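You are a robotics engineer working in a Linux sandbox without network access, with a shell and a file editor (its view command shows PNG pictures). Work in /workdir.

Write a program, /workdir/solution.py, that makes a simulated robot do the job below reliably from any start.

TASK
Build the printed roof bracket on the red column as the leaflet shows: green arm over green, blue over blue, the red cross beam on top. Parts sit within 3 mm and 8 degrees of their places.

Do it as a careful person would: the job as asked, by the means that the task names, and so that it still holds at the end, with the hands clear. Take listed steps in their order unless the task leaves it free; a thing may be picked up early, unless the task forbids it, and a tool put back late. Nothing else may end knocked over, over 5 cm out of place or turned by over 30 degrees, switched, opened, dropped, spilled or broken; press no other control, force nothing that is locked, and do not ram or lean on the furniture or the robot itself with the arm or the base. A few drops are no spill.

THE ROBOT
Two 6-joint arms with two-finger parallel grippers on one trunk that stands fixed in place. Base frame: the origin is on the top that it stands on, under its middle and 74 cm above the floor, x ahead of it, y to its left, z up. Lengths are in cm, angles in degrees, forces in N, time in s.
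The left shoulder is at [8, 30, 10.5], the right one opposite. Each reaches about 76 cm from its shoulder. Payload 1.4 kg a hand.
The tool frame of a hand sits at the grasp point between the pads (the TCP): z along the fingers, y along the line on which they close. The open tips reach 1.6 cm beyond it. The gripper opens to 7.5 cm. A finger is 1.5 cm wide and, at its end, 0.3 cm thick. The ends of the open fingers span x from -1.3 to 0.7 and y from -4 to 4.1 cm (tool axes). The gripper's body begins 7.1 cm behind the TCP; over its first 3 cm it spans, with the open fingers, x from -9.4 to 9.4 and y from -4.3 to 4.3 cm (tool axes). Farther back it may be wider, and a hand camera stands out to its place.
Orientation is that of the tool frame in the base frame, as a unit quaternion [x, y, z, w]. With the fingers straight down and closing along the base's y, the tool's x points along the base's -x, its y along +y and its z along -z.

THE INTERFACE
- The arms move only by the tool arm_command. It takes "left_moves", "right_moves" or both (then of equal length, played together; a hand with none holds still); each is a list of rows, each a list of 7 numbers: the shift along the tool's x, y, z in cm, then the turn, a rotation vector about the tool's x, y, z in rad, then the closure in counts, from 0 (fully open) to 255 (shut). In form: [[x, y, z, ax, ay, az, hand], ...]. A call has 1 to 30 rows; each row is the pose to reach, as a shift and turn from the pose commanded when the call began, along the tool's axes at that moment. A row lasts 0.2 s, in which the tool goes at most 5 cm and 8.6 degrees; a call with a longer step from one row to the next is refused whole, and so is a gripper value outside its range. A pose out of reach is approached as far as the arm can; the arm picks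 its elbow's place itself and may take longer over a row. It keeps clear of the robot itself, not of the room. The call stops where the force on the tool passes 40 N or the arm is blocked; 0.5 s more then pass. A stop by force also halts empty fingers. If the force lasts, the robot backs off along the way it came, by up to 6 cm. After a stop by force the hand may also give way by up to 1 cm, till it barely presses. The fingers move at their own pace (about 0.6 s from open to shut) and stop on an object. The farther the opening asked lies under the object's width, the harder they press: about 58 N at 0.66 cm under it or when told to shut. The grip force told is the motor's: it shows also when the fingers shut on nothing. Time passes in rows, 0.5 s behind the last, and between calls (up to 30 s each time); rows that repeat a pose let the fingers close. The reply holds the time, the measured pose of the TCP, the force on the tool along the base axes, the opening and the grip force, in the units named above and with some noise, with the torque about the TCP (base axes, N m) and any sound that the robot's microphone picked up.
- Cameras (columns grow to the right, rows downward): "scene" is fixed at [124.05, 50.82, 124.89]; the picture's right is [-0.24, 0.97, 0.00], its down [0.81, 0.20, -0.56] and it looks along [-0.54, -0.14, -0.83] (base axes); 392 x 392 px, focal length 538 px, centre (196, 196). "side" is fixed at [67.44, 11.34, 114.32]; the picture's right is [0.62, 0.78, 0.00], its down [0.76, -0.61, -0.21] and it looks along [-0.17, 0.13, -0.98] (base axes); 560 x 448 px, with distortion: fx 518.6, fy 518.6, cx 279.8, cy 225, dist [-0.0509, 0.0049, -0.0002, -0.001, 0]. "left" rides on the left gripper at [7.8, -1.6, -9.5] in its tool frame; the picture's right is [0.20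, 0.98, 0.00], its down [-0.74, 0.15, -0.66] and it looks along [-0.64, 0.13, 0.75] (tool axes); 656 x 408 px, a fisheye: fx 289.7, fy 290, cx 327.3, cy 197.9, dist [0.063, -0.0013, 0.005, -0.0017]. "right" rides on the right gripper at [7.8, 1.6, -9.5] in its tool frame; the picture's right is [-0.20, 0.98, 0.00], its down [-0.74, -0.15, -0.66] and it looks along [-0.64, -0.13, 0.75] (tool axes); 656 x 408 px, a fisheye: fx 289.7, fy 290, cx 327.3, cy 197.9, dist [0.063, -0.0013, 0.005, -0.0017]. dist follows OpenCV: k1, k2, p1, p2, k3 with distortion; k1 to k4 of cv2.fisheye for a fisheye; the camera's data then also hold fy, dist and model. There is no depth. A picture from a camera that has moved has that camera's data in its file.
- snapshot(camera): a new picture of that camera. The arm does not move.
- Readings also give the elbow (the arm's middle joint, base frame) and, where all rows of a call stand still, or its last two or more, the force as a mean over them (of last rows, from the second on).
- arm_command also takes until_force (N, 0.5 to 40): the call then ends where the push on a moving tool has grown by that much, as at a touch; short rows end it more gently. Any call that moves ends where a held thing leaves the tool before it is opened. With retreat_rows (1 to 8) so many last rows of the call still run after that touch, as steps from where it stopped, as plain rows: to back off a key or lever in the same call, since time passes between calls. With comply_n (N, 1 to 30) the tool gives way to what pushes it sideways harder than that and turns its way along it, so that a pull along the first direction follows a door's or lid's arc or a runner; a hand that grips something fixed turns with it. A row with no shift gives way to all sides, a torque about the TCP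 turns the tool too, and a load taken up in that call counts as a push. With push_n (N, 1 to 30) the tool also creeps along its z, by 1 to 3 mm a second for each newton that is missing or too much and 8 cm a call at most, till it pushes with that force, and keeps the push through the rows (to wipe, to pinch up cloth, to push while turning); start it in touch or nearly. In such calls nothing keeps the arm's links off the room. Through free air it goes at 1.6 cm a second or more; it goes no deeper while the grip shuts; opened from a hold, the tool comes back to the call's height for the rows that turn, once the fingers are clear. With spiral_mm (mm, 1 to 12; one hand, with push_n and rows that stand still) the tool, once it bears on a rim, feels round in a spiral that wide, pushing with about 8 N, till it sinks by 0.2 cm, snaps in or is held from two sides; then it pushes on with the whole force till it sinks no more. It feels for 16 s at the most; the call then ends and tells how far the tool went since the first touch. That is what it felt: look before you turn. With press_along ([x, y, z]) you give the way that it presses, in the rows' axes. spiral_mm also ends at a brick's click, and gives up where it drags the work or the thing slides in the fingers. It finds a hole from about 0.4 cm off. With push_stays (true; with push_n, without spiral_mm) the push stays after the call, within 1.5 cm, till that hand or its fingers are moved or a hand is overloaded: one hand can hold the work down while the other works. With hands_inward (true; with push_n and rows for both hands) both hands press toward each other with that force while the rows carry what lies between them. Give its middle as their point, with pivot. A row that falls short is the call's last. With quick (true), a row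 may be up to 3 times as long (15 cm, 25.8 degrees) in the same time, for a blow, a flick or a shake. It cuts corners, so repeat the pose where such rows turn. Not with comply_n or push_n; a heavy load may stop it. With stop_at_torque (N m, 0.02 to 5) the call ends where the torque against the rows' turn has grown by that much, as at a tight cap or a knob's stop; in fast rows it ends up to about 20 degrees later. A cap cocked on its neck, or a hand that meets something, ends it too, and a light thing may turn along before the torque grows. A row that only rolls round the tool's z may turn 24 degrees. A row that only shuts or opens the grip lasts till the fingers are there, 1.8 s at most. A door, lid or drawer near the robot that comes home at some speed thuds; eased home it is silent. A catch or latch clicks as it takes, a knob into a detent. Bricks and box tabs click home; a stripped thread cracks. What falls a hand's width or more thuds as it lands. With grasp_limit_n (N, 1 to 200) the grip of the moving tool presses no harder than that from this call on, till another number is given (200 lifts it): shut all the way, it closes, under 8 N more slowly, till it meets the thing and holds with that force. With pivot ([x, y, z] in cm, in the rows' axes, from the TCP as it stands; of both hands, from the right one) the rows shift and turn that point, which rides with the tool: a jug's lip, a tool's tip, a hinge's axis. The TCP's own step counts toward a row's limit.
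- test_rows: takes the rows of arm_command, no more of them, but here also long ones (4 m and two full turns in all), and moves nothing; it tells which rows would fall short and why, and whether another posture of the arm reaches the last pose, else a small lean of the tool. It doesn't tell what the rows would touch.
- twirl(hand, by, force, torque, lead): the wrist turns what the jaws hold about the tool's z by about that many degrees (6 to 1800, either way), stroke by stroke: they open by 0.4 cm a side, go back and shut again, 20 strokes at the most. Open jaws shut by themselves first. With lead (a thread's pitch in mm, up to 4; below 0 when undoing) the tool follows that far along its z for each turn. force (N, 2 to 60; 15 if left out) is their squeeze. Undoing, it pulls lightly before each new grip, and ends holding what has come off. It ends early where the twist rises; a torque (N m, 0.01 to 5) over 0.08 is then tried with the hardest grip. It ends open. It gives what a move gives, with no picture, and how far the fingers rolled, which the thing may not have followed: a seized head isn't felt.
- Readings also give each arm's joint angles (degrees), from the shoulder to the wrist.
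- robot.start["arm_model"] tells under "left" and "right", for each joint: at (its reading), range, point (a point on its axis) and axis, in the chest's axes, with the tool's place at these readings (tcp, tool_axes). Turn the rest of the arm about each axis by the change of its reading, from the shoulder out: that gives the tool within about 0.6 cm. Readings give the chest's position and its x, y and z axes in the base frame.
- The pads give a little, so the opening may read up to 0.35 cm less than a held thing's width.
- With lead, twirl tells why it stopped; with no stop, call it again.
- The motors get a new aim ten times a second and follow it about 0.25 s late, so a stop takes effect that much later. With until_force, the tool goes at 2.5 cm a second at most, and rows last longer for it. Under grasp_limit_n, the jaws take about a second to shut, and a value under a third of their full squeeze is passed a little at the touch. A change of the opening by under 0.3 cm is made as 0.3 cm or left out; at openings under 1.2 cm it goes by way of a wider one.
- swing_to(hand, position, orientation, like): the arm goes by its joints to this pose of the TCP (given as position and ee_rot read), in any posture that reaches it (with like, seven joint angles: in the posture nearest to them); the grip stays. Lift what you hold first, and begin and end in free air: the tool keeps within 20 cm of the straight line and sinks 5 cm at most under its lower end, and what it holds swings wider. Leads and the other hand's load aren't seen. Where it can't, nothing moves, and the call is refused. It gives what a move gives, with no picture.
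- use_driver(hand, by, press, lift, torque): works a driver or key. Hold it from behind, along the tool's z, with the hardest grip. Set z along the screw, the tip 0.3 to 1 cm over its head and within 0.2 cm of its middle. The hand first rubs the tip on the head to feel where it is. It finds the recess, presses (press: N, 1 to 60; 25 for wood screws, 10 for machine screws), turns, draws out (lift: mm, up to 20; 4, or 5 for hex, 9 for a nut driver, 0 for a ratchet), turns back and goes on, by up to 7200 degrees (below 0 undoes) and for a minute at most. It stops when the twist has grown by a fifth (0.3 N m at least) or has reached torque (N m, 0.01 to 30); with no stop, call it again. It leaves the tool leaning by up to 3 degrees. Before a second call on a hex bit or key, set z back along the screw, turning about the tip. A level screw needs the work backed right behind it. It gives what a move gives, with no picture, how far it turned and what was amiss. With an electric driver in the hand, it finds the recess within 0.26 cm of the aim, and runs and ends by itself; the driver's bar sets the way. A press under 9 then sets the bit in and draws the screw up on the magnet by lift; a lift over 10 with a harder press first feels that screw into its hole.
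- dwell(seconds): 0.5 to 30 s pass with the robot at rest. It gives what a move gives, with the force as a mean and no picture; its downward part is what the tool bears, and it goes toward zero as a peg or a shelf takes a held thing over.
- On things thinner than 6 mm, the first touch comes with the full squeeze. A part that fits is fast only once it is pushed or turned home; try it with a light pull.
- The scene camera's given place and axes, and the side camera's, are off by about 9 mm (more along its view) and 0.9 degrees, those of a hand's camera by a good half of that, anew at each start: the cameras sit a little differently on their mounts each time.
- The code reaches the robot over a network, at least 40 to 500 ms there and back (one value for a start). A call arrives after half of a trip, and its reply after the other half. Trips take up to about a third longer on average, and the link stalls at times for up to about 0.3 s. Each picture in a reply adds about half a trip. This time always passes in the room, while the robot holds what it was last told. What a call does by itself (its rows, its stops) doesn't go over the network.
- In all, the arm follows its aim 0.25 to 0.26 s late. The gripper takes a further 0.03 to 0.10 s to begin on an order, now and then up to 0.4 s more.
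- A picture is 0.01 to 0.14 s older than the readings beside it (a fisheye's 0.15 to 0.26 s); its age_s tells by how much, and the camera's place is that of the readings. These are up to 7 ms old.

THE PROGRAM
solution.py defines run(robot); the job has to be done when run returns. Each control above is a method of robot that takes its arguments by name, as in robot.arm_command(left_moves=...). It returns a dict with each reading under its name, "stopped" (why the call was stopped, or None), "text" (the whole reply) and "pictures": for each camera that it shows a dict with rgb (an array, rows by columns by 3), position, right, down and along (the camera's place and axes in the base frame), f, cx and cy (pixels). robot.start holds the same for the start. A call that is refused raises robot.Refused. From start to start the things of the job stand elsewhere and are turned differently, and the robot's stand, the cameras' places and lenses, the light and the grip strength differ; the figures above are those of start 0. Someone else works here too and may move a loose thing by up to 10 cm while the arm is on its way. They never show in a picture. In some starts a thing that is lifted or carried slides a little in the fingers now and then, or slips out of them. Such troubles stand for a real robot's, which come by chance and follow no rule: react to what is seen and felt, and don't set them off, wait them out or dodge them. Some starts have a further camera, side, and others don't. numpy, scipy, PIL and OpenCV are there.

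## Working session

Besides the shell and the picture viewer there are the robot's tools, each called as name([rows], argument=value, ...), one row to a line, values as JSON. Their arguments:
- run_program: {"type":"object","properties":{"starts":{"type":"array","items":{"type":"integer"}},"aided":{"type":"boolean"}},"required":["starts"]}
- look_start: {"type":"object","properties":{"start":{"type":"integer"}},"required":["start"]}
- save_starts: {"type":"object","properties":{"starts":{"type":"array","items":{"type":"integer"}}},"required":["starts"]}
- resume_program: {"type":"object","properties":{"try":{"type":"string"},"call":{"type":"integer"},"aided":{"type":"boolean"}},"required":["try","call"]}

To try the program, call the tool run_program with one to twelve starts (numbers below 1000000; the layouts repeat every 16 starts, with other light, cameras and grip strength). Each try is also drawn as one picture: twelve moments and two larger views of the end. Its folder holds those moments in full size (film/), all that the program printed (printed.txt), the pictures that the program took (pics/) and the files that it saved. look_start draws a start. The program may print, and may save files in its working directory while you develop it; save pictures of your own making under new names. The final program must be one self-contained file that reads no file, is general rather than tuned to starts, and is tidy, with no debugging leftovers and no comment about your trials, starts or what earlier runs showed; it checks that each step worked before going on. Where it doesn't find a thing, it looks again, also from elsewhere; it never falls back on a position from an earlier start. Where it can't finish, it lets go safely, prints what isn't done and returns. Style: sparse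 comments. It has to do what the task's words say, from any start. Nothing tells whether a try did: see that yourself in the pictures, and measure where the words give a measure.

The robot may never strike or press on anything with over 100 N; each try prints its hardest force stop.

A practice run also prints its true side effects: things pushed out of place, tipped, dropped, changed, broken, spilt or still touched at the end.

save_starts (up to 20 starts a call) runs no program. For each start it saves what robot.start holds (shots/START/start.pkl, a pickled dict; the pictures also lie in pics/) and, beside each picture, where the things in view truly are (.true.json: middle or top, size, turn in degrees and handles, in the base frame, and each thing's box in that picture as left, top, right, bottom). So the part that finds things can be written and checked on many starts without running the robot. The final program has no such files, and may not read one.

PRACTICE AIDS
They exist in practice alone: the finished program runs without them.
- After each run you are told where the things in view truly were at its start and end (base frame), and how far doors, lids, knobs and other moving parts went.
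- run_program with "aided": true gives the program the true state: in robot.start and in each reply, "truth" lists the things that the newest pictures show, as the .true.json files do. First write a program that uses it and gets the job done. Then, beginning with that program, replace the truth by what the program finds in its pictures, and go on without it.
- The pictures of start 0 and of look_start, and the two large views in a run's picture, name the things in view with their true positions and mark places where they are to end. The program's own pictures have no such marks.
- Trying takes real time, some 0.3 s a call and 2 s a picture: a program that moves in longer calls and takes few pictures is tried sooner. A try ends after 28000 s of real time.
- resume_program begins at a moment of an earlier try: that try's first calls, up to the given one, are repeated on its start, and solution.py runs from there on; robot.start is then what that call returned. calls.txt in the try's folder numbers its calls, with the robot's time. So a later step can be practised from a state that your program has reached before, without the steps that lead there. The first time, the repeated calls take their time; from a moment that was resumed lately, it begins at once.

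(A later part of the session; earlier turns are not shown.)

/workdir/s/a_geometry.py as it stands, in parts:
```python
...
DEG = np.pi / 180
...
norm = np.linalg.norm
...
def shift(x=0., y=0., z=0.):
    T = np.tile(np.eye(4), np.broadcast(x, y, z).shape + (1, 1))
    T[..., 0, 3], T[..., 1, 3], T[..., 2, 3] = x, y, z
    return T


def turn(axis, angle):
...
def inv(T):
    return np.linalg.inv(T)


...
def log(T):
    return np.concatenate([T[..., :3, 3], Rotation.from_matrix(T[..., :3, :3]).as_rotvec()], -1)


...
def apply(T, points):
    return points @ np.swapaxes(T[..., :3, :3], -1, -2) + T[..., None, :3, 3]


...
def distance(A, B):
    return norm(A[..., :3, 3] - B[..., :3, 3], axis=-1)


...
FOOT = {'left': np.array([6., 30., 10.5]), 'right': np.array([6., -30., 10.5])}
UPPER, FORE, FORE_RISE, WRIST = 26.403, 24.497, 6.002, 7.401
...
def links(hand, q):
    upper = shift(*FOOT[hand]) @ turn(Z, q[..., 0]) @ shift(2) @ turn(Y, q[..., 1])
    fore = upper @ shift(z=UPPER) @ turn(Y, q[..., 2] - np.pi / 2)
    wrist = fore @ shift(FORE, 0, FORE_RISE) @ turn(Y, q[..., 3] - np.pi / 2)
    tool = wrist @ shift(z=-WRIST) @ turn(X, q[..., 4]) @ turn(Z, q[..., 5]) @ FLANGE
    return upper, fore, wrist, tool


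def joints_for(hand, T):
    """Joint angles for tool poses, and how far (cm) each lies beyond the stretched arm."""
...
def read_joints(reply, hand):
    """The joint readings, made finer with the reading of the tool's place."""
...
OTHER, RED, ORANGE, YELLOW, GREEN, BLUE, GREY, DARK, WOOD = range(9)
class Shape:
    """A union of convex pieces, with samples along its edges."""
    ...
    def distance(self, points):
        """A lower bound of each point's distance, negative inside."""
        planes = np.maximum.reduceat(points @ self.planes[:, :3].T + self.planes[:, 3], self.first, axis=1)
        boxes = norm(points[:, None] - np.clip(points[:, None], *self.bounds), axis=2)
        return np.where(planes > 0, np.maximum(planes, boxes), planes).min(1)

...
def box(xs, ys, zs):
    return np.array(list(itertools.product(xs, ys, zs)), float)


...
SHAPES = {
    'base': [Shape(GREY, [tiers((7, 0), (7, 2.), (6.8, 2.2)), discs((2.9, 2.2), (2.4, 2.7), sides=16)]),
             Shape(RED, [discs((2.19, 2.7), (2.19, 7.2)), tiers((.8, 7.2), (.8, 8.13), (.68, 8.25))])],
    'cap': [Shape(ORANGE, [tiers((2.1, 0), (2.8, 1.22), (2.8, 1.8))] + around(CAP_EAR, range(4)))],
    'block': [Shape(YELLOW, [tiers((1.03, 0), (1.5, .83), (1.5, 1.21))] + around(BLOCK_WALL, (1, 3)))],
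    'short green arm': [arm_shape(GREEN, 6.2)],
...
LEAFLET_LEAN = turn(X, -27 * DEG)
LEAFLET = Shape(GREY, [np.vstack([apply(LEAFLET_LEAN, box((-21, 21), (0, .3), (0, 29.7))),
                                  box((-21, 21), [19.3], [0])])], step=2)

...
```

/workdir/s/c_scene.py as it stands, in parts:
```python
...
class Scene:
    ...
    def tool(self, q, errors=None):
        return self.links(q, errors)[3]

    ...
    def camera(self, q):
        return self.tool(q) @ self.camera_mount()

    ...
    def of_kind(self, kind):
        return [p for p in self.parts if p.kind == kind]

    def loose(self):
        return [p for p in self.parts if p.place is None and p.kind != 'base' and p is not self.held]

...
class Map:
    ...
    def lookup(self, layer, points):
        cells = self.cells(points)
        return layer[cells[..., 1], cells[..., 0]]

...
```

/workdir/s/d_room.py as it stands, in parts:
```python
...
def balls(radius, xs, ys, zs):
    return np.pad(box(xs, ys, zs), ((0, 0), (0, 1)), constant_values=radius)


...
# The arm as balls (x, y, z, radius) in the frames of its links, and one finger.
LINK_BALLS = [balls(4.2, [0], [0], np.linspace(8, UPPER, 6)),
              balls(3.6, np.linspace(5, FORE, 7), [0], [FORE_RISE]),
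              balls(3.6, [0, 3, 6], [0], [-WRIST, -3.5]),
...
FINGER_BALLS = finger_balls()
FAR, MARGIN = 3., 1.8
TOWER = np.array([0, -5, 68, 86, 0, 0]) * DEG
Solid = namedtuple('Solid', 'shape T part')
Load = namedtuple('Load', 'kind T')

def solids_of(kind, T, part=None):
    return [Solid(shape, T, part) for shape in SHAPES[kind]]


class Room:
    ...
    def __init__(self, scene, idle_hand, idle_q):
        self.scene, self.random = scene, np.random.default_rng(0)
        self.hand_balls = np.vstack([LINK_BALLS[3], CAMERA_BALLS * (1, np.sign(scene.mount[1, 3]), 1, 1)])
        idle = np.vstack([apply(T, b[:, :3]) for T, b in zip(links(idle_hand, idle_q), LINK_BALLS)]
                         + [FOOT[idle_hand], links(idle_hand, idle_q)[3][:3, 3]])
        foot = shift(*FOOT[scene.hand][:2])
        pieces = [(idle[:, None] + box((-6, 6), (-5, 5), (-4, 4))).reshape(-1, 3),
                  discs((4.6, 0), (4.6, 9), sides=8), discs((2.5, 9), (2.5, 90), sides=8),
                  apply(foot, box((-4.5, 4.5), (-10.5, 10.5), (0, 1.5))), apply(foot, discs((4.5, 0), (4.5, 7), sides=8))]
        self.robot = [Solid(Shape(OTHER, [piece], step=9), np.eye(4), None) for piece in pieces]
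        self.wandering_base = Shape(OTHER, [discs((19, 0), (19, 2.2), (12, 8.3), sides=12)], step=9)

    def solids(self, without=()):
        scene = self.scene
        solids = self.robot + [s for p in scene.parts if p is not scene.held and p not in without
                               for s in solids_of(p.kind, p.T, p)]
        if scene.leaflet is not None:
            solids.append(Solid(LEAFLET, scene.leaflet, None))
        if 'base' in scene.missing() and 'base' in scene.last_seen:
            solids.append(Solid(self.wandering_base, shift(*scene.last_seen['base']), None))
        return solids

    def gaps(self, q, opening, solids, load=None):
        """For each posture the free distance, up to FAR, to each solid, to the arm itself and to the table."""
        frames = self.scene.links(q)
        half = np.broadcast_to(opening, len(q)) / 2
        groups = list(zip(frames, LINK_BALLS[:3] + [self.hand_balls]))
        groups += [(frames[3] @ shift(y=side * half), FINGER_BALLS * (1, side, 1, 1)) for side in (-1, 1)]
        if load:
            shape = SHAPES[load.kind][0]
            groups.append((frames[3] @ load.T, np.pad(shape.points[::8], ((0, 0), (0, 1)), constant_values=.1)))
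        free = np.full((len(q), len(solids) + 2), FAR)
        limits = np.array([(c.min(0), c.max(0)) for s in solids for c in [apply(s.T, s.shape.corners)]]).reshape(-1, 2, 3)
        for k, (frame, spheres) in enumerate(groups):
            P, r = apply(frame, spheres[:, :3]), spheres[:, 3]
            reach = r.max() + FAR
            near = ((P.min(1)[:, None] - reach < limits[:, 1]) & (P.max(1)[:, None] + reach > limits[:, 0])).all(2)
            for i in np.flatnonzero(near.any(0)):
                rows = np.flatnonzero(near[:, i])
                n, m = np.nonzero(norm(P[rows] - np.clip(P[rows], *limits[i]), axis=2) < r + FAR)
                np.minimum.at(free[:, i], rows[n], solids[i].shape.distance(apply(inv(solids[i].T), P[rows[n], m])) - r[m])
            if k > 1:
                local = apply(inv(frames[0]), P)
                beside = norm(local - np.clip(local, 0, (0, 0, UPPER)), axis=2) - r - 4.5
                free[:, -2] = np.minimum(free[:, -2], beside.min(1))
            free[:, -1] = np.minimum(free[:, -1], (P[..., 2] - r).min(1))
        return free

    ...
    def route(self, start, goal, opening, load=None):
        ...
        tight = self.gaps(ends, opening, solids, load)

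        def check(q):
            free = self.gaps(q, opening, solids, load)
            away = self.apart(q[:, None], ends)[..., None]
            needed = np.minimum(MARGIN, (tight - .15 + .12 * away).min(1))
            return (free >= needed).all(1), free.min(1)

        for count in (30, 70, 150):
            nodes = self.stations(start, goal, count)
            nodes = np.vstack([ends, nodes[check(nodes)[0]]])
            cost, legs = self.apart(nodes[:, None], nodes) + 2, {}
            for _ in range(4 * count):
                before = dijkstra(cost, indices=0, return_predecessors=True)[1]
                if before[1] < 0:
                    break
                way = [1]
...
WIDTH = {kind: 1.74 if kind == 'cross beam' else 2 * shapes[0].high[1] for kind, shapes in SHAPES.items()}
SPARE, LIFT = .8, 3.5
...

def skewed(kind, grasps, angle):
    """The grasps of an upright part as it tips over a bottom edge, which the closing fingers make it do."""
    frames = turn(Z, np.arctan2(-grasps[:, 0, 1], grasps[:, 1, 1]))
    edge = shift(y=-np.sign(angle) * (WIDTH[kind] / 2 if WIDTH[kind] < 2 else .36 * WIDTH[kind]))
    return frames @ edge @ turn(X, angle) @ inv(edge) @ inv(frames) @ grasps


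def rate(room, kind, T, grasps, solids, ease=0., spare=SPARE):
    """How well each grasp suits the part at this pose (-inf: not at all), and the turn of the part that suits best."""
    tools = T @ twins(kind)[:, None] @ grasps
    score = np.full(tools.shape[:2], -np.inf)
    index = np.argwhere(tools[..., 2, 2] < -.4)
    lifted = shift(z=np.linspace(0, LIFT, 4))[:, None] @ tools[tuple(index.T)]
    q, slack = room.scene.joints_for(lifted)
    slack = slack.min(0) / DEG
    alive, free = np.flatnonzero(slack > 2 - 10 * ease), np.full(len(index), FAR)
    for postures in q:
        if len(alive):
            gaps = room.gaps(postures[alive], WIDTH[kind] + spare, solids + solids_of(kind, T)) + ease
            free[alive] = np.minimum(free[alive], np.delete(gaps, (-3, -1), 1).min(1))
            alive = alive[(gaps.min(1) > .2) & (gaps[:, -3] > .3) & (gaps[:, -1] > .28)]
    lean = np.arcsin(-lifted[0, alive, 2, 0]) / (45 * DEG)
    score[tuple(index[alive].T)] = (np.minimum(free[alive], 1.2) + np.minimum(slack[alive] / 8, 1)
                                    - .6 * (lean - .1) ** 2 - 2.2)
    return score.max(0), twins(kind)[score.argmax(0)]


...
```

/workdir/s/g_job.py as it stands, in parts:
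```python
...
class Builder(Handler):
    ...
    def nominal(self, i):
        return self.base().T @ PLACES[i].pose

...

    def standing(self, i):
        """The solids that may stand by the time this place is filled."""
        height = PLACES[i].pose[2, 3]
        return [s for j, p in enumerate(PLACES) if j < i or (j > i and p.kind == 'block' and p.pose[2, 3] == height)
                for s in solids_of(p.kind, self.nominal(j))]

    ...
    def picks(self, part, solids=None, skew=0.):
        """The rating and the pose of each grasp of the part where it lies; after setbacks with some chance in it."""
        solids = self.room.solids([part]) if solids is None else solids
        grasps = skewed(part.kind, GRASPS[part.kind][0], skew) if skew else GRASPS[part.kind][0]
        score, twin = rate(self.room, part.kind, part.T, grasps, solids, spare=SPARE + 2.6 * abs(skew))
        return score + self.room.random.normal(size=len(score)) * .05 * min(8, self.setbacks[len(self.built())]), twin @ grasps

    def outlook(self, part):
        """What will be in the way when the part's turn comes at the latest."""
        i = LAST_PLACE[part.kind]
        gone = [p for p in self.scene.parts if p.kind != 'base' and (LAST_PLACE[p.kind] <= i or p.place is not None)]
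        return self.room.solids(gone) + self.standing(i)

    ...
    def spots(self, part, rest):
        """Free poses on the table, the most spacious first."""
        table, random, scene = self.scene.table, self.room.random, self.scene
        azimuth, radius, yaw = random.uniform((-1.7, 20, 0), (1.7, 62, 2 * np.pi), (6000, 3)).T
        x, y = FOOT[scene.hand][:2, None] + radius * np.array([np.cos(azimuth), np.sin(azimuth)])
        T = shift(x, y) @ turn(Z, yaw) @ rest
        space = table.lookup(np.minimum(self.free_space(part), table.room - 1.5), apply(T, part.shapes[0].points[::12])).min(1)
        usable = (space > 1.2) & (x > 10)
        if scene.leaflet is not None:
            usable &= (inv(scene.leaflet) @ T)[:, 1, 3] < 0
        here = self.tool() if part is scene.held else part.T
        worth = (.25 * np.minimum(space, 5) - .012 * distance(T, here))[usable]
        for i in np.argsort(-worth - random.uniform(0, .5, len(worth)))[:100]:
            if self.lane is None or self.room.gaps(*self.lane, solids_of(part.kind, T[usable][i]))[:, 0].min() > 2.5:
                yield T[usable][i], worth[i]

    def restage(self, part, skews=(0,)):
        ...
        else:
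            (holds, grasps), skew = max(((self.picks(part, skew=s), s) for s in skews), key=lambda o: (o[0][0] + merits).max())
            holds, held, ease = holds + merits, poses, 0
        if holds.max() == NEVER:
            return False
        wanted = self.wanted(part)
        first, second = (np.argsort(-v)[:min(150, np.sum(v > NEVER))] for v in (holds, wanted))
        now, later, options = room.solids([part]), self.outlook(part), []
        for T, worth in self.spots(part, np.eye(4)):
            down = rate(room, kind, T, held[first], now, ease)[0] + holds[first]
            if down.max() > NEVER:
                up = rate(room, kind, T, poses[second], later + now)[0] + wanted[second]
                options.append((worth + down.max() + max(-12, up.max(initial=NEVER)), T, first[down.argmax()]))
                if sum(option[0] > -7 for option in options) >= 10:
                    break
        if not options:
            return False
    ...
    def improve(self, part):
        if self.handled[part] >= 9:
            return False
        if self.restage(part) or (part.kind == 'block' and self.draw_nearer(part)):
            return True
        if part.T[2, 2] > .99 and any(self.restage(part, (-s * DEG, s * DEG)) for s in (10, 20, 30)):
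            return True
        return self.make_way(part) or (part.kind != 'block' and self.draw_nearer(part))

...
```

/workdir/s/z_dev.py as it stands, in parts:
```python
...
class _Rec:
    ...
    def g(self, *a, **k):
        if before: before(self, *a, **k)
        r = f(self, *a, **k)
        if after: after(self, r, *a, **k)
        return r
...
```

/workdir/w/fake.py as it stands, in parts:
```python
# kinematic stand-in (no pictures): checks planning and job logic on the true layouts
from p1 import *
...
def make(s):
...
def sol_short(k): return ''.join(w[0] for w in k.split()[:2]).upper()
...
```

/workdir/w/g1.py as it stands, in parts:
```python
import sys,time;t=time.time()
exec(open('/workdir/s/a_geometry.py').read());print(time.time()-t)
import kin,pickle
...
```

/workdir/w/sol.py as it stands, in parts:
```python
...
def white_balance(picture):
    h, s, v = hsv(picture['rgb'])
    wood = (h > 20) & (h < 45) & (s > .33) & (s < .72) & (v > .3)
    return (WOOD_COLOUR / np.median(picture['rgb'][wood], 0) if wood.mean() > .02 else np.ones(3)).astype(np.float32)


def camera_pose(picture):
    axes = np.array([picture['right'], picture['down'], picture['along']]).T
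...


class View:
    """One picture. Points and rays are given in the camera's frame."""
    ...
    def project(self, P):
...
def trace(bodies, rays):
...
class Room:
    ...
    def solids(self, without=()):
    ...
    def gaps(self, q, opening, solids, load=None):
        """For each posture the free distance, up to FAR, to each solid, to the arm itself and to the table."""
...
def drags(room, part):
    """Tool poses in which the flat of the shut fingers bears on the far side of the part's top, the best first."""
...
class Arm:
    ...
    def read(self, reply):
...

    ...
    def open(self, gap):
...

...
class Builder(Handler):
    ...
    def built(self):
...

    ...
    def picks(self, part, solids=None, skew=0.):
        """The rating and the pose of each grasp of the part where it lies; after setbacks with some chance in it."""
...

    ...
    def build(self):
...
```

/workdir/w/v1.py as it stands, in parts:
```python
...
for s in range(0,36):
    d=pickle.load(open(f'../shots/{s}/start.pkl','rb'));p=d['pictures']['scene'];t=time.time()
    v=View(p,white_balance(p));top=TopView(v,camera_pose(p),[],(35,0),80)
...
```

```bash
cd /workdir/w && cat > p2.py <<'EOF'
from fake import *
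s=int(sys.argv[1]);b=make(s);r0=b.room.route
def route(a,g,op,load=None):
    try: return r0(a,g,op,load)
    except Setback:
        so=b.room.solids();t=b.room.gaps(np.array([a,g]),op,so,load);nm=[(sol_short(x.part.kind)+str(x.part.place) if x.part else '-') for x in so]+['self','table']
        print(b.trace[-1],'start',a/DEG,[(n,round(v,1)) for n,v in zip(nm,t[0]) if v<2.5]);print('goal',g/DEG,b.scene.tool(g)[:3,3],[(n,round(v,1)) for n,v in zip(nm,t[1]) if v<2.5]);sys.exit()
b.room.route=route;b.build()
EOF
for s in 8 9 15; do python p2.py $s; done; cat > p3.py <<'EOF'
from fake import *
b=make(14);p=max(b.scene.loose(),key=lambda p:norm(p.T[:2,3]-FOOT['left'][:2]))
print(p.kind,p.T[:3,3],b.scene.table.lookup(b.scene.table.room,p.T[:3,3]));tools,m=drags(b.room,p);so=b.room.solids([p]);g=b.room.gaps(b.scene.joints_for(tools)[0],0,so)
print(len(tools),m[:3],[(sol_short(x.part.kind) if x.part else '-',round((g[:,i]<.6).mean(),2)) for i,x in enumerate(so) if (g[:,i]<.6).any()],(g[:,-1]<.6).mean(),(g.min(1)>.6).sum())
b=make(4);p=b.scene.of_kind('short green arm')[0]
for sk in(-30,-20,-10,10,20,30):
    print(sk,b.picks(p,skew=sk*DEG)[0].max(),b.picks(p,b.room.solids(b.scene.loose()),skew=sk*DEG)[0].max())
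EOF
python p3.py
```

```text
B start [ 25.28   6.05  82.23  85.71 -21.72 105.88] []
goal [ 1.38 53.51 42.63 50.99 19.16 26.92] [63.73 34.97  7.46] [('B6', np.float64(2.4)), ('B9', np.float64(2.3)), ('-', np.float64(0.7))]
CB start [-18.08   6.73  74.99  76.2   31.11  51.86] []
goal [17.1  31.96 82.09 21.3  -6.32 -6.35] [58.52 44.75  8.26] [('LG7', np.float64(1.4)), ('B9', np.float64(1.0)), ('-', np.float64(1.1))]
B start [ -1.98  42.63  27.29  83.83 -27.81 -43.42] [('-', np.float64(2.4))]
goal [ 18.89  28.63  82.7   33.14 -12.87 -17.32] [54.21 43.93  8.46] [('B9', np.float64(1.8)), ('-', np.float64(1.2))]
block [79.5 36.6  0. ] 6.867414724084014
1853 [1.58 1.58 1.58] [('B', np.float64(0.0)), ('CB', np.float64(0.38)), ('-', np.float64(1.0))] 0.3507825148407987 0
-30 -inf -inf
-20 -inf -inf
-10 -inf -inf
10 -inf -inf
20 -inf -inf
30 -inf -inf
```

View /workdir/w/plot1.png

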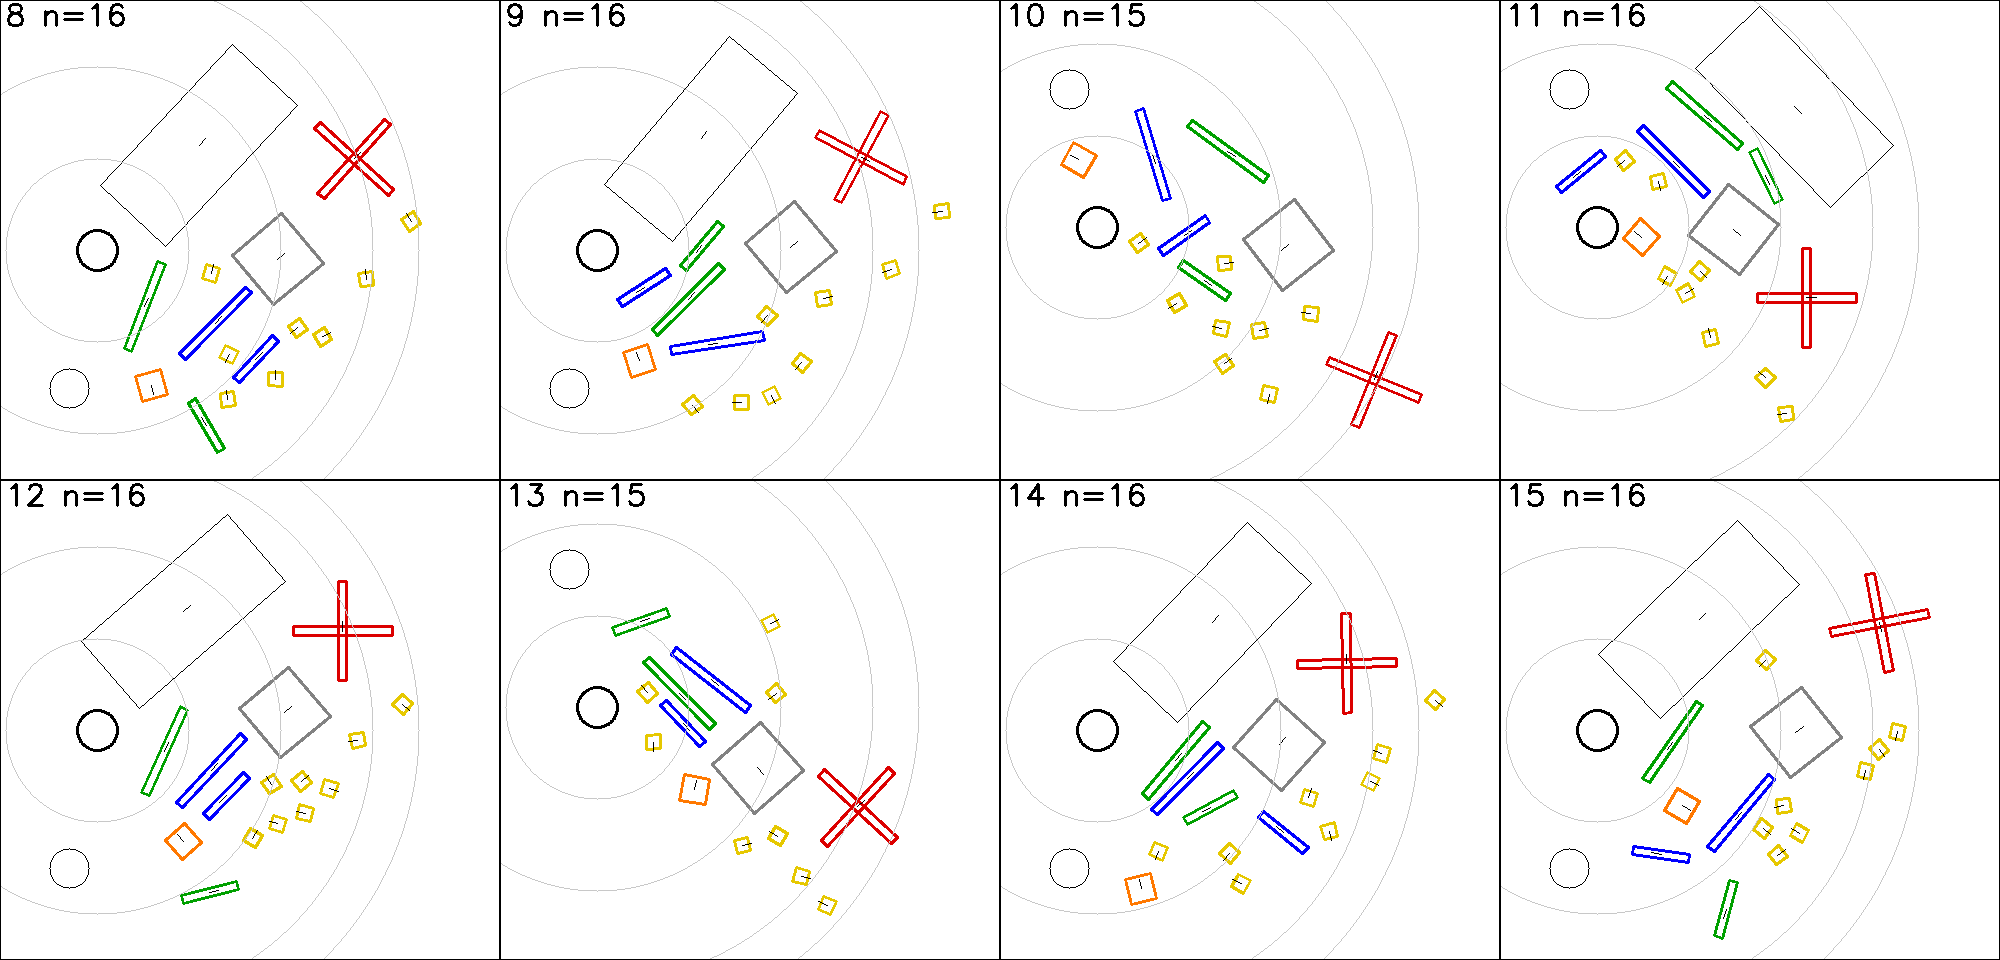

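```bash
cd /workdir/w && cat > p4.py <<'EOF'
from fake import *
ims=[]
def draw(im,v,C,P,col,s,o):
    uv=v.project(apply(inv(C),P))
    for a,b in zip(uv[::2],uv[1::2]): cv2.line(im,tuple(((a+.5-o)*s).astype(int).tolist()),tuple(((b+.5-o)*s).astype(int).tolist()),col,1,cv2.LINE_AA)
for s in (0,14,30,8,24,9,25,15,31):
    st=pickle.load(open(f'../shots/{s}/start.pkl','rb'))
    if 'side' in st['pictures'] and len(ims)<2:
        p=st['pictures']['side'];v=View(p,white_balance(p));C=camera_pose(p);F=links('left',read_joints(st,'left'))
        c=v.project(apply(inv(C),F[0][None,:3,3]+(12,8,8)))[0];o=(c-80).clip(0).astype(int)
        im=cv2.resize(p['rgb'][o[1]:o[1]+160,o[0]:o[0]+160,::-1],(640,640),interpolation=cv2.INTER_CUBIC)
        draw(im,v,C,apply(F[0],np.array([[0,y,z] for y in(-3,3) for z in(0,26)])),(0,255,0),4,o)
        draw(im,v,C,apply(F[1],np.array([[x,y,6] for y in(-3,3) for x in(5,24)])),(0,255,255),4,o);ims.append(im)
# the idle arm and the leaflet from the survey
h,L=pickle.load(open('../runs/011_start0/log.pkl','rb'));sc=pickle.load(open('sd0.pkl','rb'))
for i in (3,6,8,11):
    r,p=L[i];v=View(p,np.ones(3));C=sc.camera(read_joints(r,h));im=p['rgb'][:,:,::-1].copy();F=links('right',read_joints(r,'right'))
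    c=apply(sc.leaflet,LEAFLET.corners);P=np.array([c[a]+(c[b]-c[a])*t for a,b in((0,1),(0,4),(1,5),(4,5),(0,8),(1,8),(4,9),(5,9)) for t in np.repeat(np.linspace(0,1,12),2)[1:-1]])
    draw(im,v,C,P,(0,0,255),1,0);ims.append(im[:,8:648])
cv2.imwrite('a.png',np.vstack([np.hstack(ims[:2]),np.hstack(ims[2:4]),np.hstack(ims[4:6])]))
EOF
python p4.py
```

```text
(no output)
```

View /workdir/w/a.png

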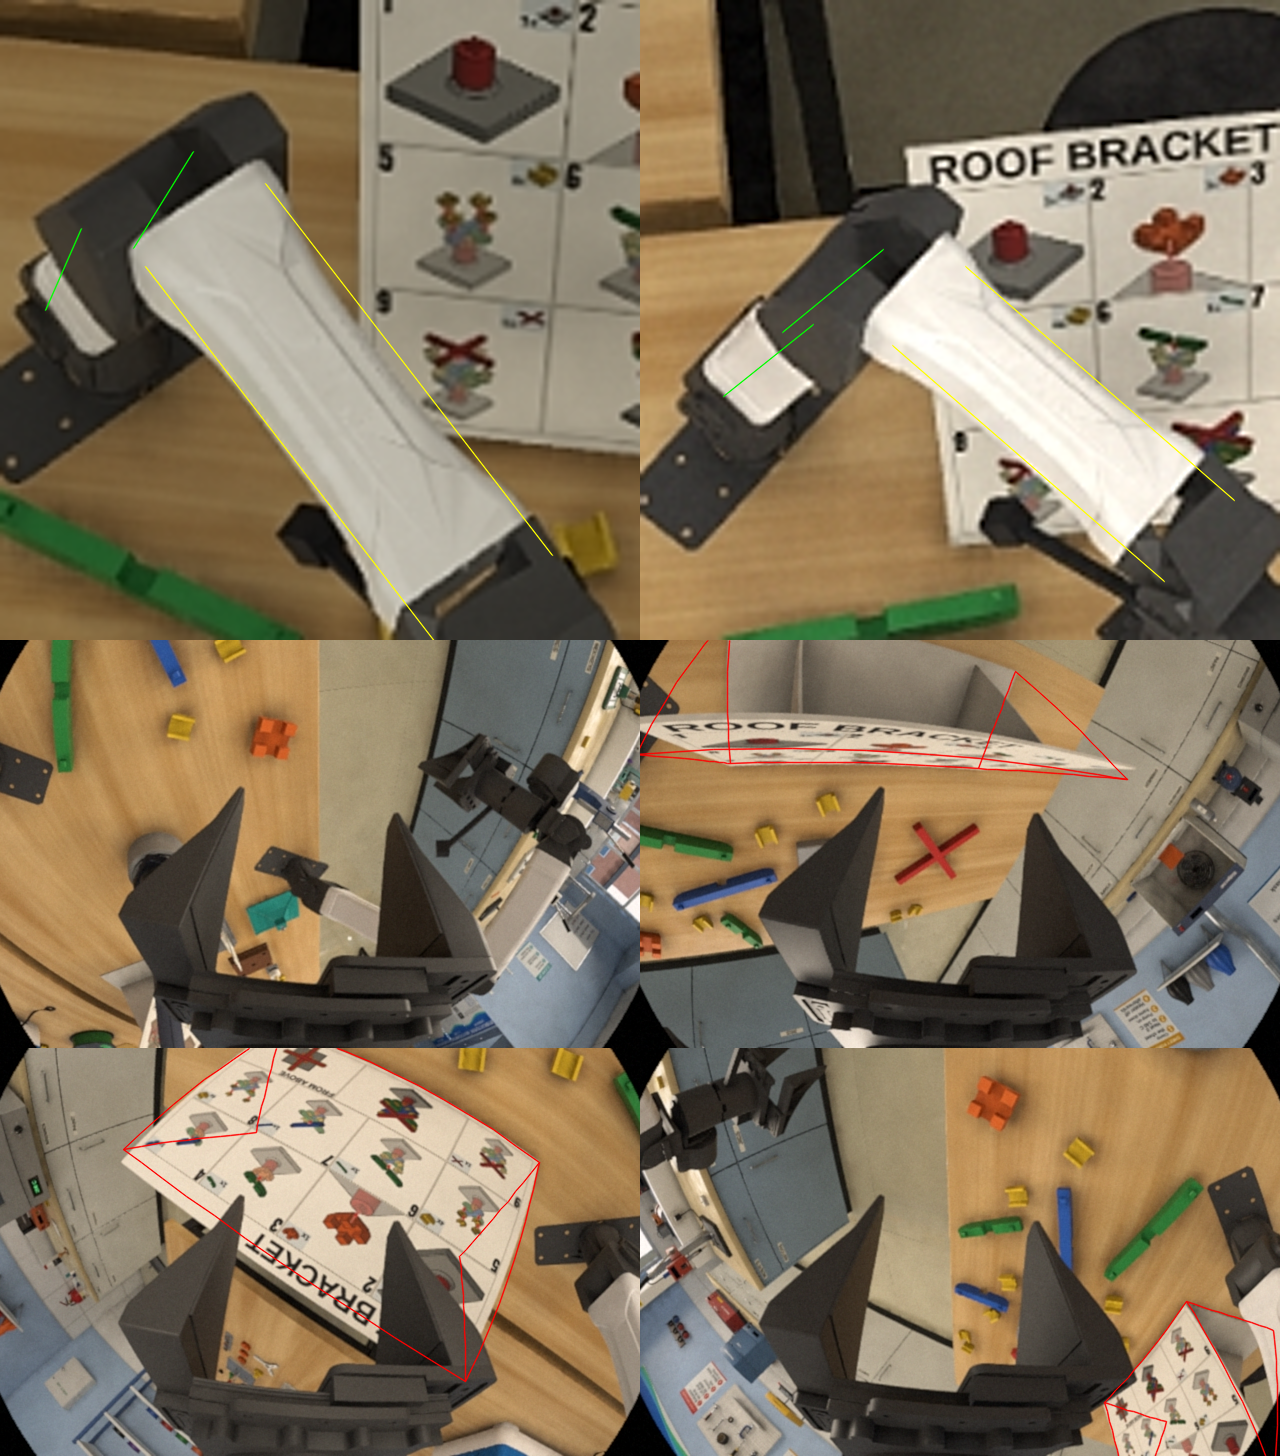

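```bash
cd /workdir && python - <<'EOF'
s=open('s/a_geometry.py').read()
s=s.replace("""LEAFLET = Shape(GREY, [np.vstack([apply(LEAFLET_LEAN, box((-21, 21), (0, .3), (0, 29.7))),
                                  box((-21, 21), [19.3], [0])])], step=2)""",
"""LEAFLET = Shape(GREY, [apply(LEAFLET_LEAN, box((-21, 21), (0, .3), (0, 30.2))), box((-21, 21), (0, 19.3), (0, .5)),
                       np.vstack([box((-16, 16), (0, 19.3), [0]), box((-16, 16), [13.5], [26.5])])], step=2)""")
open('s/a_geometry.py','w').write(s)
s=open('s/d_room.py').read()
s=s.replace("LINK_BALLS = [balls(4.2, [0], [0], np.linspace(8, UPPER, 6)),","LINK_BALLS = [np.vstack([balls(3.3, [0], [0], np.arange(8, 24, 1.5)), balls(4, [0], [0], [UPPER])]),")
s=s.replace("balls(3.6, np.linspace(5, FORE, 7), [0], [FORE_RISE]),","balls(3.5, np.linspace(5, FORE, 10), [0], [FORE_RISE]),")
s=s.replace("FAR, MARGIN = 3., 1.8","FAR = 3.")
s=s.replace("Solid = namedtuple('Solid', 'shape T part')","Solid = namedtuple('Solid', 'shape T padding', defaults=[0.])")
s=s.replace("""def solids_of(kind, T, part=None):
    return [Solid(shape, T, part) for shape in SHAPES[kind]]""","""def solids_of(kind, T, padding=0.):
    return [Solid(shape, T, padding) for shape in SHAPES[kind]]""")
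s=s.replace("np.eye(4), None)","np.eye(4))").replace("solids_of(p.kind, p.T, p)","solids_of(p.kind, p.T)").replace("scene.leaflet, None)","scene.leaflet)").replace("['base']), None)","['base']))")
s=s.replace("""                np.minimum.at(free[:, i], rows[n], solids[i].shape.distance(apply(inv(solids[i].T), P[rows[n], m])) - r[m])""",
"""                shape, T, padding = solids[i]
                np.minimum.at(free[:, i], rows[n], shape.distance(apply(inv(T), P[rows[n], m])) - r[m] - padding)""")
s=s.replace("needed = np.minimum(MARGIN, (tight - .15 + .12 * away).min(1))","needed = np.minimum(margin, (tight - .15 + margin / 15 * away).min(1))")
s=s.replace("for count in (30, 70, 150):","for count, margin in ((30, 1.8), (70, 1.8), (100, 1.2), (150, .8)):")
a=s.index("def skewed");b=s.index("def rate(")
s=s[:a]+'''def spare_for(skew):
    return SPARE + 1.8 * abs(skew)


def skewed(kind, grasps, angle):
    """Grasps of an upright part with one finger higher than the other. The closing fingers tip the part to suit."""
    frames = shift(z=1.5) @ turn(Z, np.arctan2(-grasps[:, 0, 1], grasps[:, 1, 1]))
    rise = (WIDTH[kind] + spare_for(angle)) / 2 * abs(np.sin(angle))
    return shift(z=rise) @ frames @ turn(X, angle) @ inv(frames) @ grasps


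'''+s[b:]
open('s/d_room.py','w').write(s)
s=open('s/g_job.py').read()
s=s.replace("SPARE + 2.6 * abs(skew)","spare_for(skew)").replace("solids_of(p.kind, p.T, p)","solids_of(p.kind, p.T)").replace("for s in (10, 20, 30)","for s in (9, 17, 25)")
s=s.replace("def standing(self, i):","def standing(self, i, padding=0.):").replace("solids_of(p.kind, self.nominal(j))]","solids_of(p.kind, self.nominal(j), padding)]")
s=s.replace("return self.room.solids(gone) + self.standing(i)","return self.room.solids(gone) + self.standing(i, 1.5)")
open('s/g_job.py','w').write(s)
EOF
cd w && sed -i "s/print(len(tools).*/print(len(tools),m[:3],np.sort(g[:,-3])[::-1][[0,10,100]],np.sort(g.min(1))[::-1][[0,10,100]])/; s/for sk in(-30,-20,-10,10,20,30)/for sk in(-25,-17,-9,9,17,25)/" p3.py && python p3.py && cat > fakeall.sh <<'EOF'
export OMP_NUM_THREADS=1 OPENBLAS_NUM_THREADS=1
(python fake.py 0 1 2 3 4 5 6 7 > f0.txt 2>&1 & sleep 3; python fake.py 8 9 10 11 12 13 14 15 > f1.txt 2>&1; wait); cat f0.txt f1.txt | uniq -c | cut -c5-200
EOF
bash fakeall.sh
```

```text
block [79.5 36.6  0. ] 6.867414724084014
1853 [1.58 1.58 1.58] [1.59 1.53 1.17] [1.45 1.19 0.92]
-25 -0.0015589987029258623 -0.0015589987029258623
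-17 -0.002113095652363395 -0.002113095652363395
-9 -0.002504139570306929 -0.002504139570306929
9 -0.002504139570306929 -0.002504139570306929
17 -0.002113095652363395 -0.002113095652363395
25 -0.0015589987029258623 -0.0015589987029258623
  1 0 B* B* dB65-10 B* dB69-10 B* C SG SB B B B B LG LB B B B B CB calls 311 rows 2117 t23
  1 no free way
  1 1 B* B* dB69-10 C SG SB B B B B LG LB B B B B CB calls 272 rows 1945 t32
  1 2 B* B* dB68-10 B* dB73-10 dB67-4 B~ dB76-8 dB68-7 B* C SG SB B B B B LG LB B B B B CB calls 353 rows 2489 t40
  1 3 B* B* B* B* C SG SB B B B B LG LB B B B B CB calls 293 rows 2045 t19
  1 4 B* B* SG~ dB70-10 dB73-10 dB66-5 B* C SG SB B B B B LG LB B B B B CB calls 320 rows 2262 t24
  1 5 B* B* dB66-10 B* dB70-10 dB76-9 dB67-8 B* C SG SB B B B B LG LB B B B B CB calls 329 rows 2350 t37
  1 6 B* C SG SB B B B B LG LB B B B* B B CB* CB calls 278 rows 1883 t16
  1 7 B* CB* dB69-10 B* C SG SB B B B B LG LB B B B B CB calls 287 rows 2045 t31
  1 no free way
  1 8 B* CB* dB69-10 B* C SG SB B B B B LG LB B B B B CB calls 287 rows 2117 t44
 11 no way to bring a block to its place
  1 STUCK no way to bring a block to its place
  1 9 B* CB* dB75-9 dB67-10 dB57-9 B* C SG SB B B B B LG LB B B B dB64-10 calls 281 rows 2003 t50
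  1 10 B* C SG SB B B B B LG LB B B B B* B CB calls 260 rows 1752 t13
  1 11 B* C SG SB B B B B LG LB B B B B CB calls 248 rows 1705 t21
  1 12 B* dB67-10 B* C SG SB B B B B LG LB B B B B CB calls 272 rows 1918 t23
  1 13 B* dB66-10 C SG SB B B B B LG LB B B B* B B CB calls 272 rows 1791 t16
  1 no free way
  1 14 B* B* dB74-10 dB64-10 B* C SG SB B B B B LG LB B B B B CB calls 297 rows 2160 t49
  1 15 B* dB61-10 B* dB65-10 B* C SG SB B B B B LG LB B B B B CB* CB calls 311 rows 2160 t24
```

```bash
cd /workdir/w && cat > p5.py <<'EOF'
from fake import *
s=int(sys.argv[1]);b=make(s)
for name in ('restage','draw_nearer','make_way'):
    def w(f,name):
        def g(p,*a):
            r=f(p,*a);d=p.T[:2,3]-FOOT[b.arm.hand][:2]
            if len(b.built())<2: print(name,sol_short(p.kind),'r%.0f az%.0f'%(norm(d),np.arctan2(d[1],d[0])/DEG),bool(a),r,end=' | ')
            return r
        return g
    setattr(b,name,w(getattr(b,name),name))
try: b.build()
except Stuck as e: print(e)
EOF
python p5.py 9 | uniq | cut -c1-3000
```

```text
restage B r47 az-19 False True | restage CB r59 az18 False True | restage B r75 az6 False False | draw_nearer B r67 az4 False True | restage B r67 az4 False False | draw_nearer B r57 az4 False True | restage B r57 az4 False False | draw_nearer B r51 az12 False True | restage B r47 az26 False True | no way to bring a block to its place
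no way to bring a block to its place
```

```bash
cd /workdir && wc -l s/*.py && cat s/build.sh
```

```text
  301 s/a_geometry.py
  234 s/b_vision.py
  404 s/c_scene.py
  230 s/d_room.py
   79 s/e_arm.py
  280 s/f_hand.py
  348 s/g_job.py
   77 s/z_dev.py
 1953 total
#!/bin/bash
# build.sh [final] : concatenates the modules into solution.py (with the dev hooks unless "final")
cd /workdir
python - "$@" <<'PY'
import glob,sys
src='\n\n\n'.join(open(f).read().rstrip('\n') for f in sorted(glob.glob('s/[a-y]_*.py')))+'\n'
for extra in sys.argv[1:]:
    if extra!='final': src+='\n\n'+open(extra).read()
if 'final' not in sys.argv: src+=open('s/z_dev.py').read()
compile(src,'solution.py','exec');open('solution.py','w').write(src);print(src.count('\n'),'lines')
PY
```

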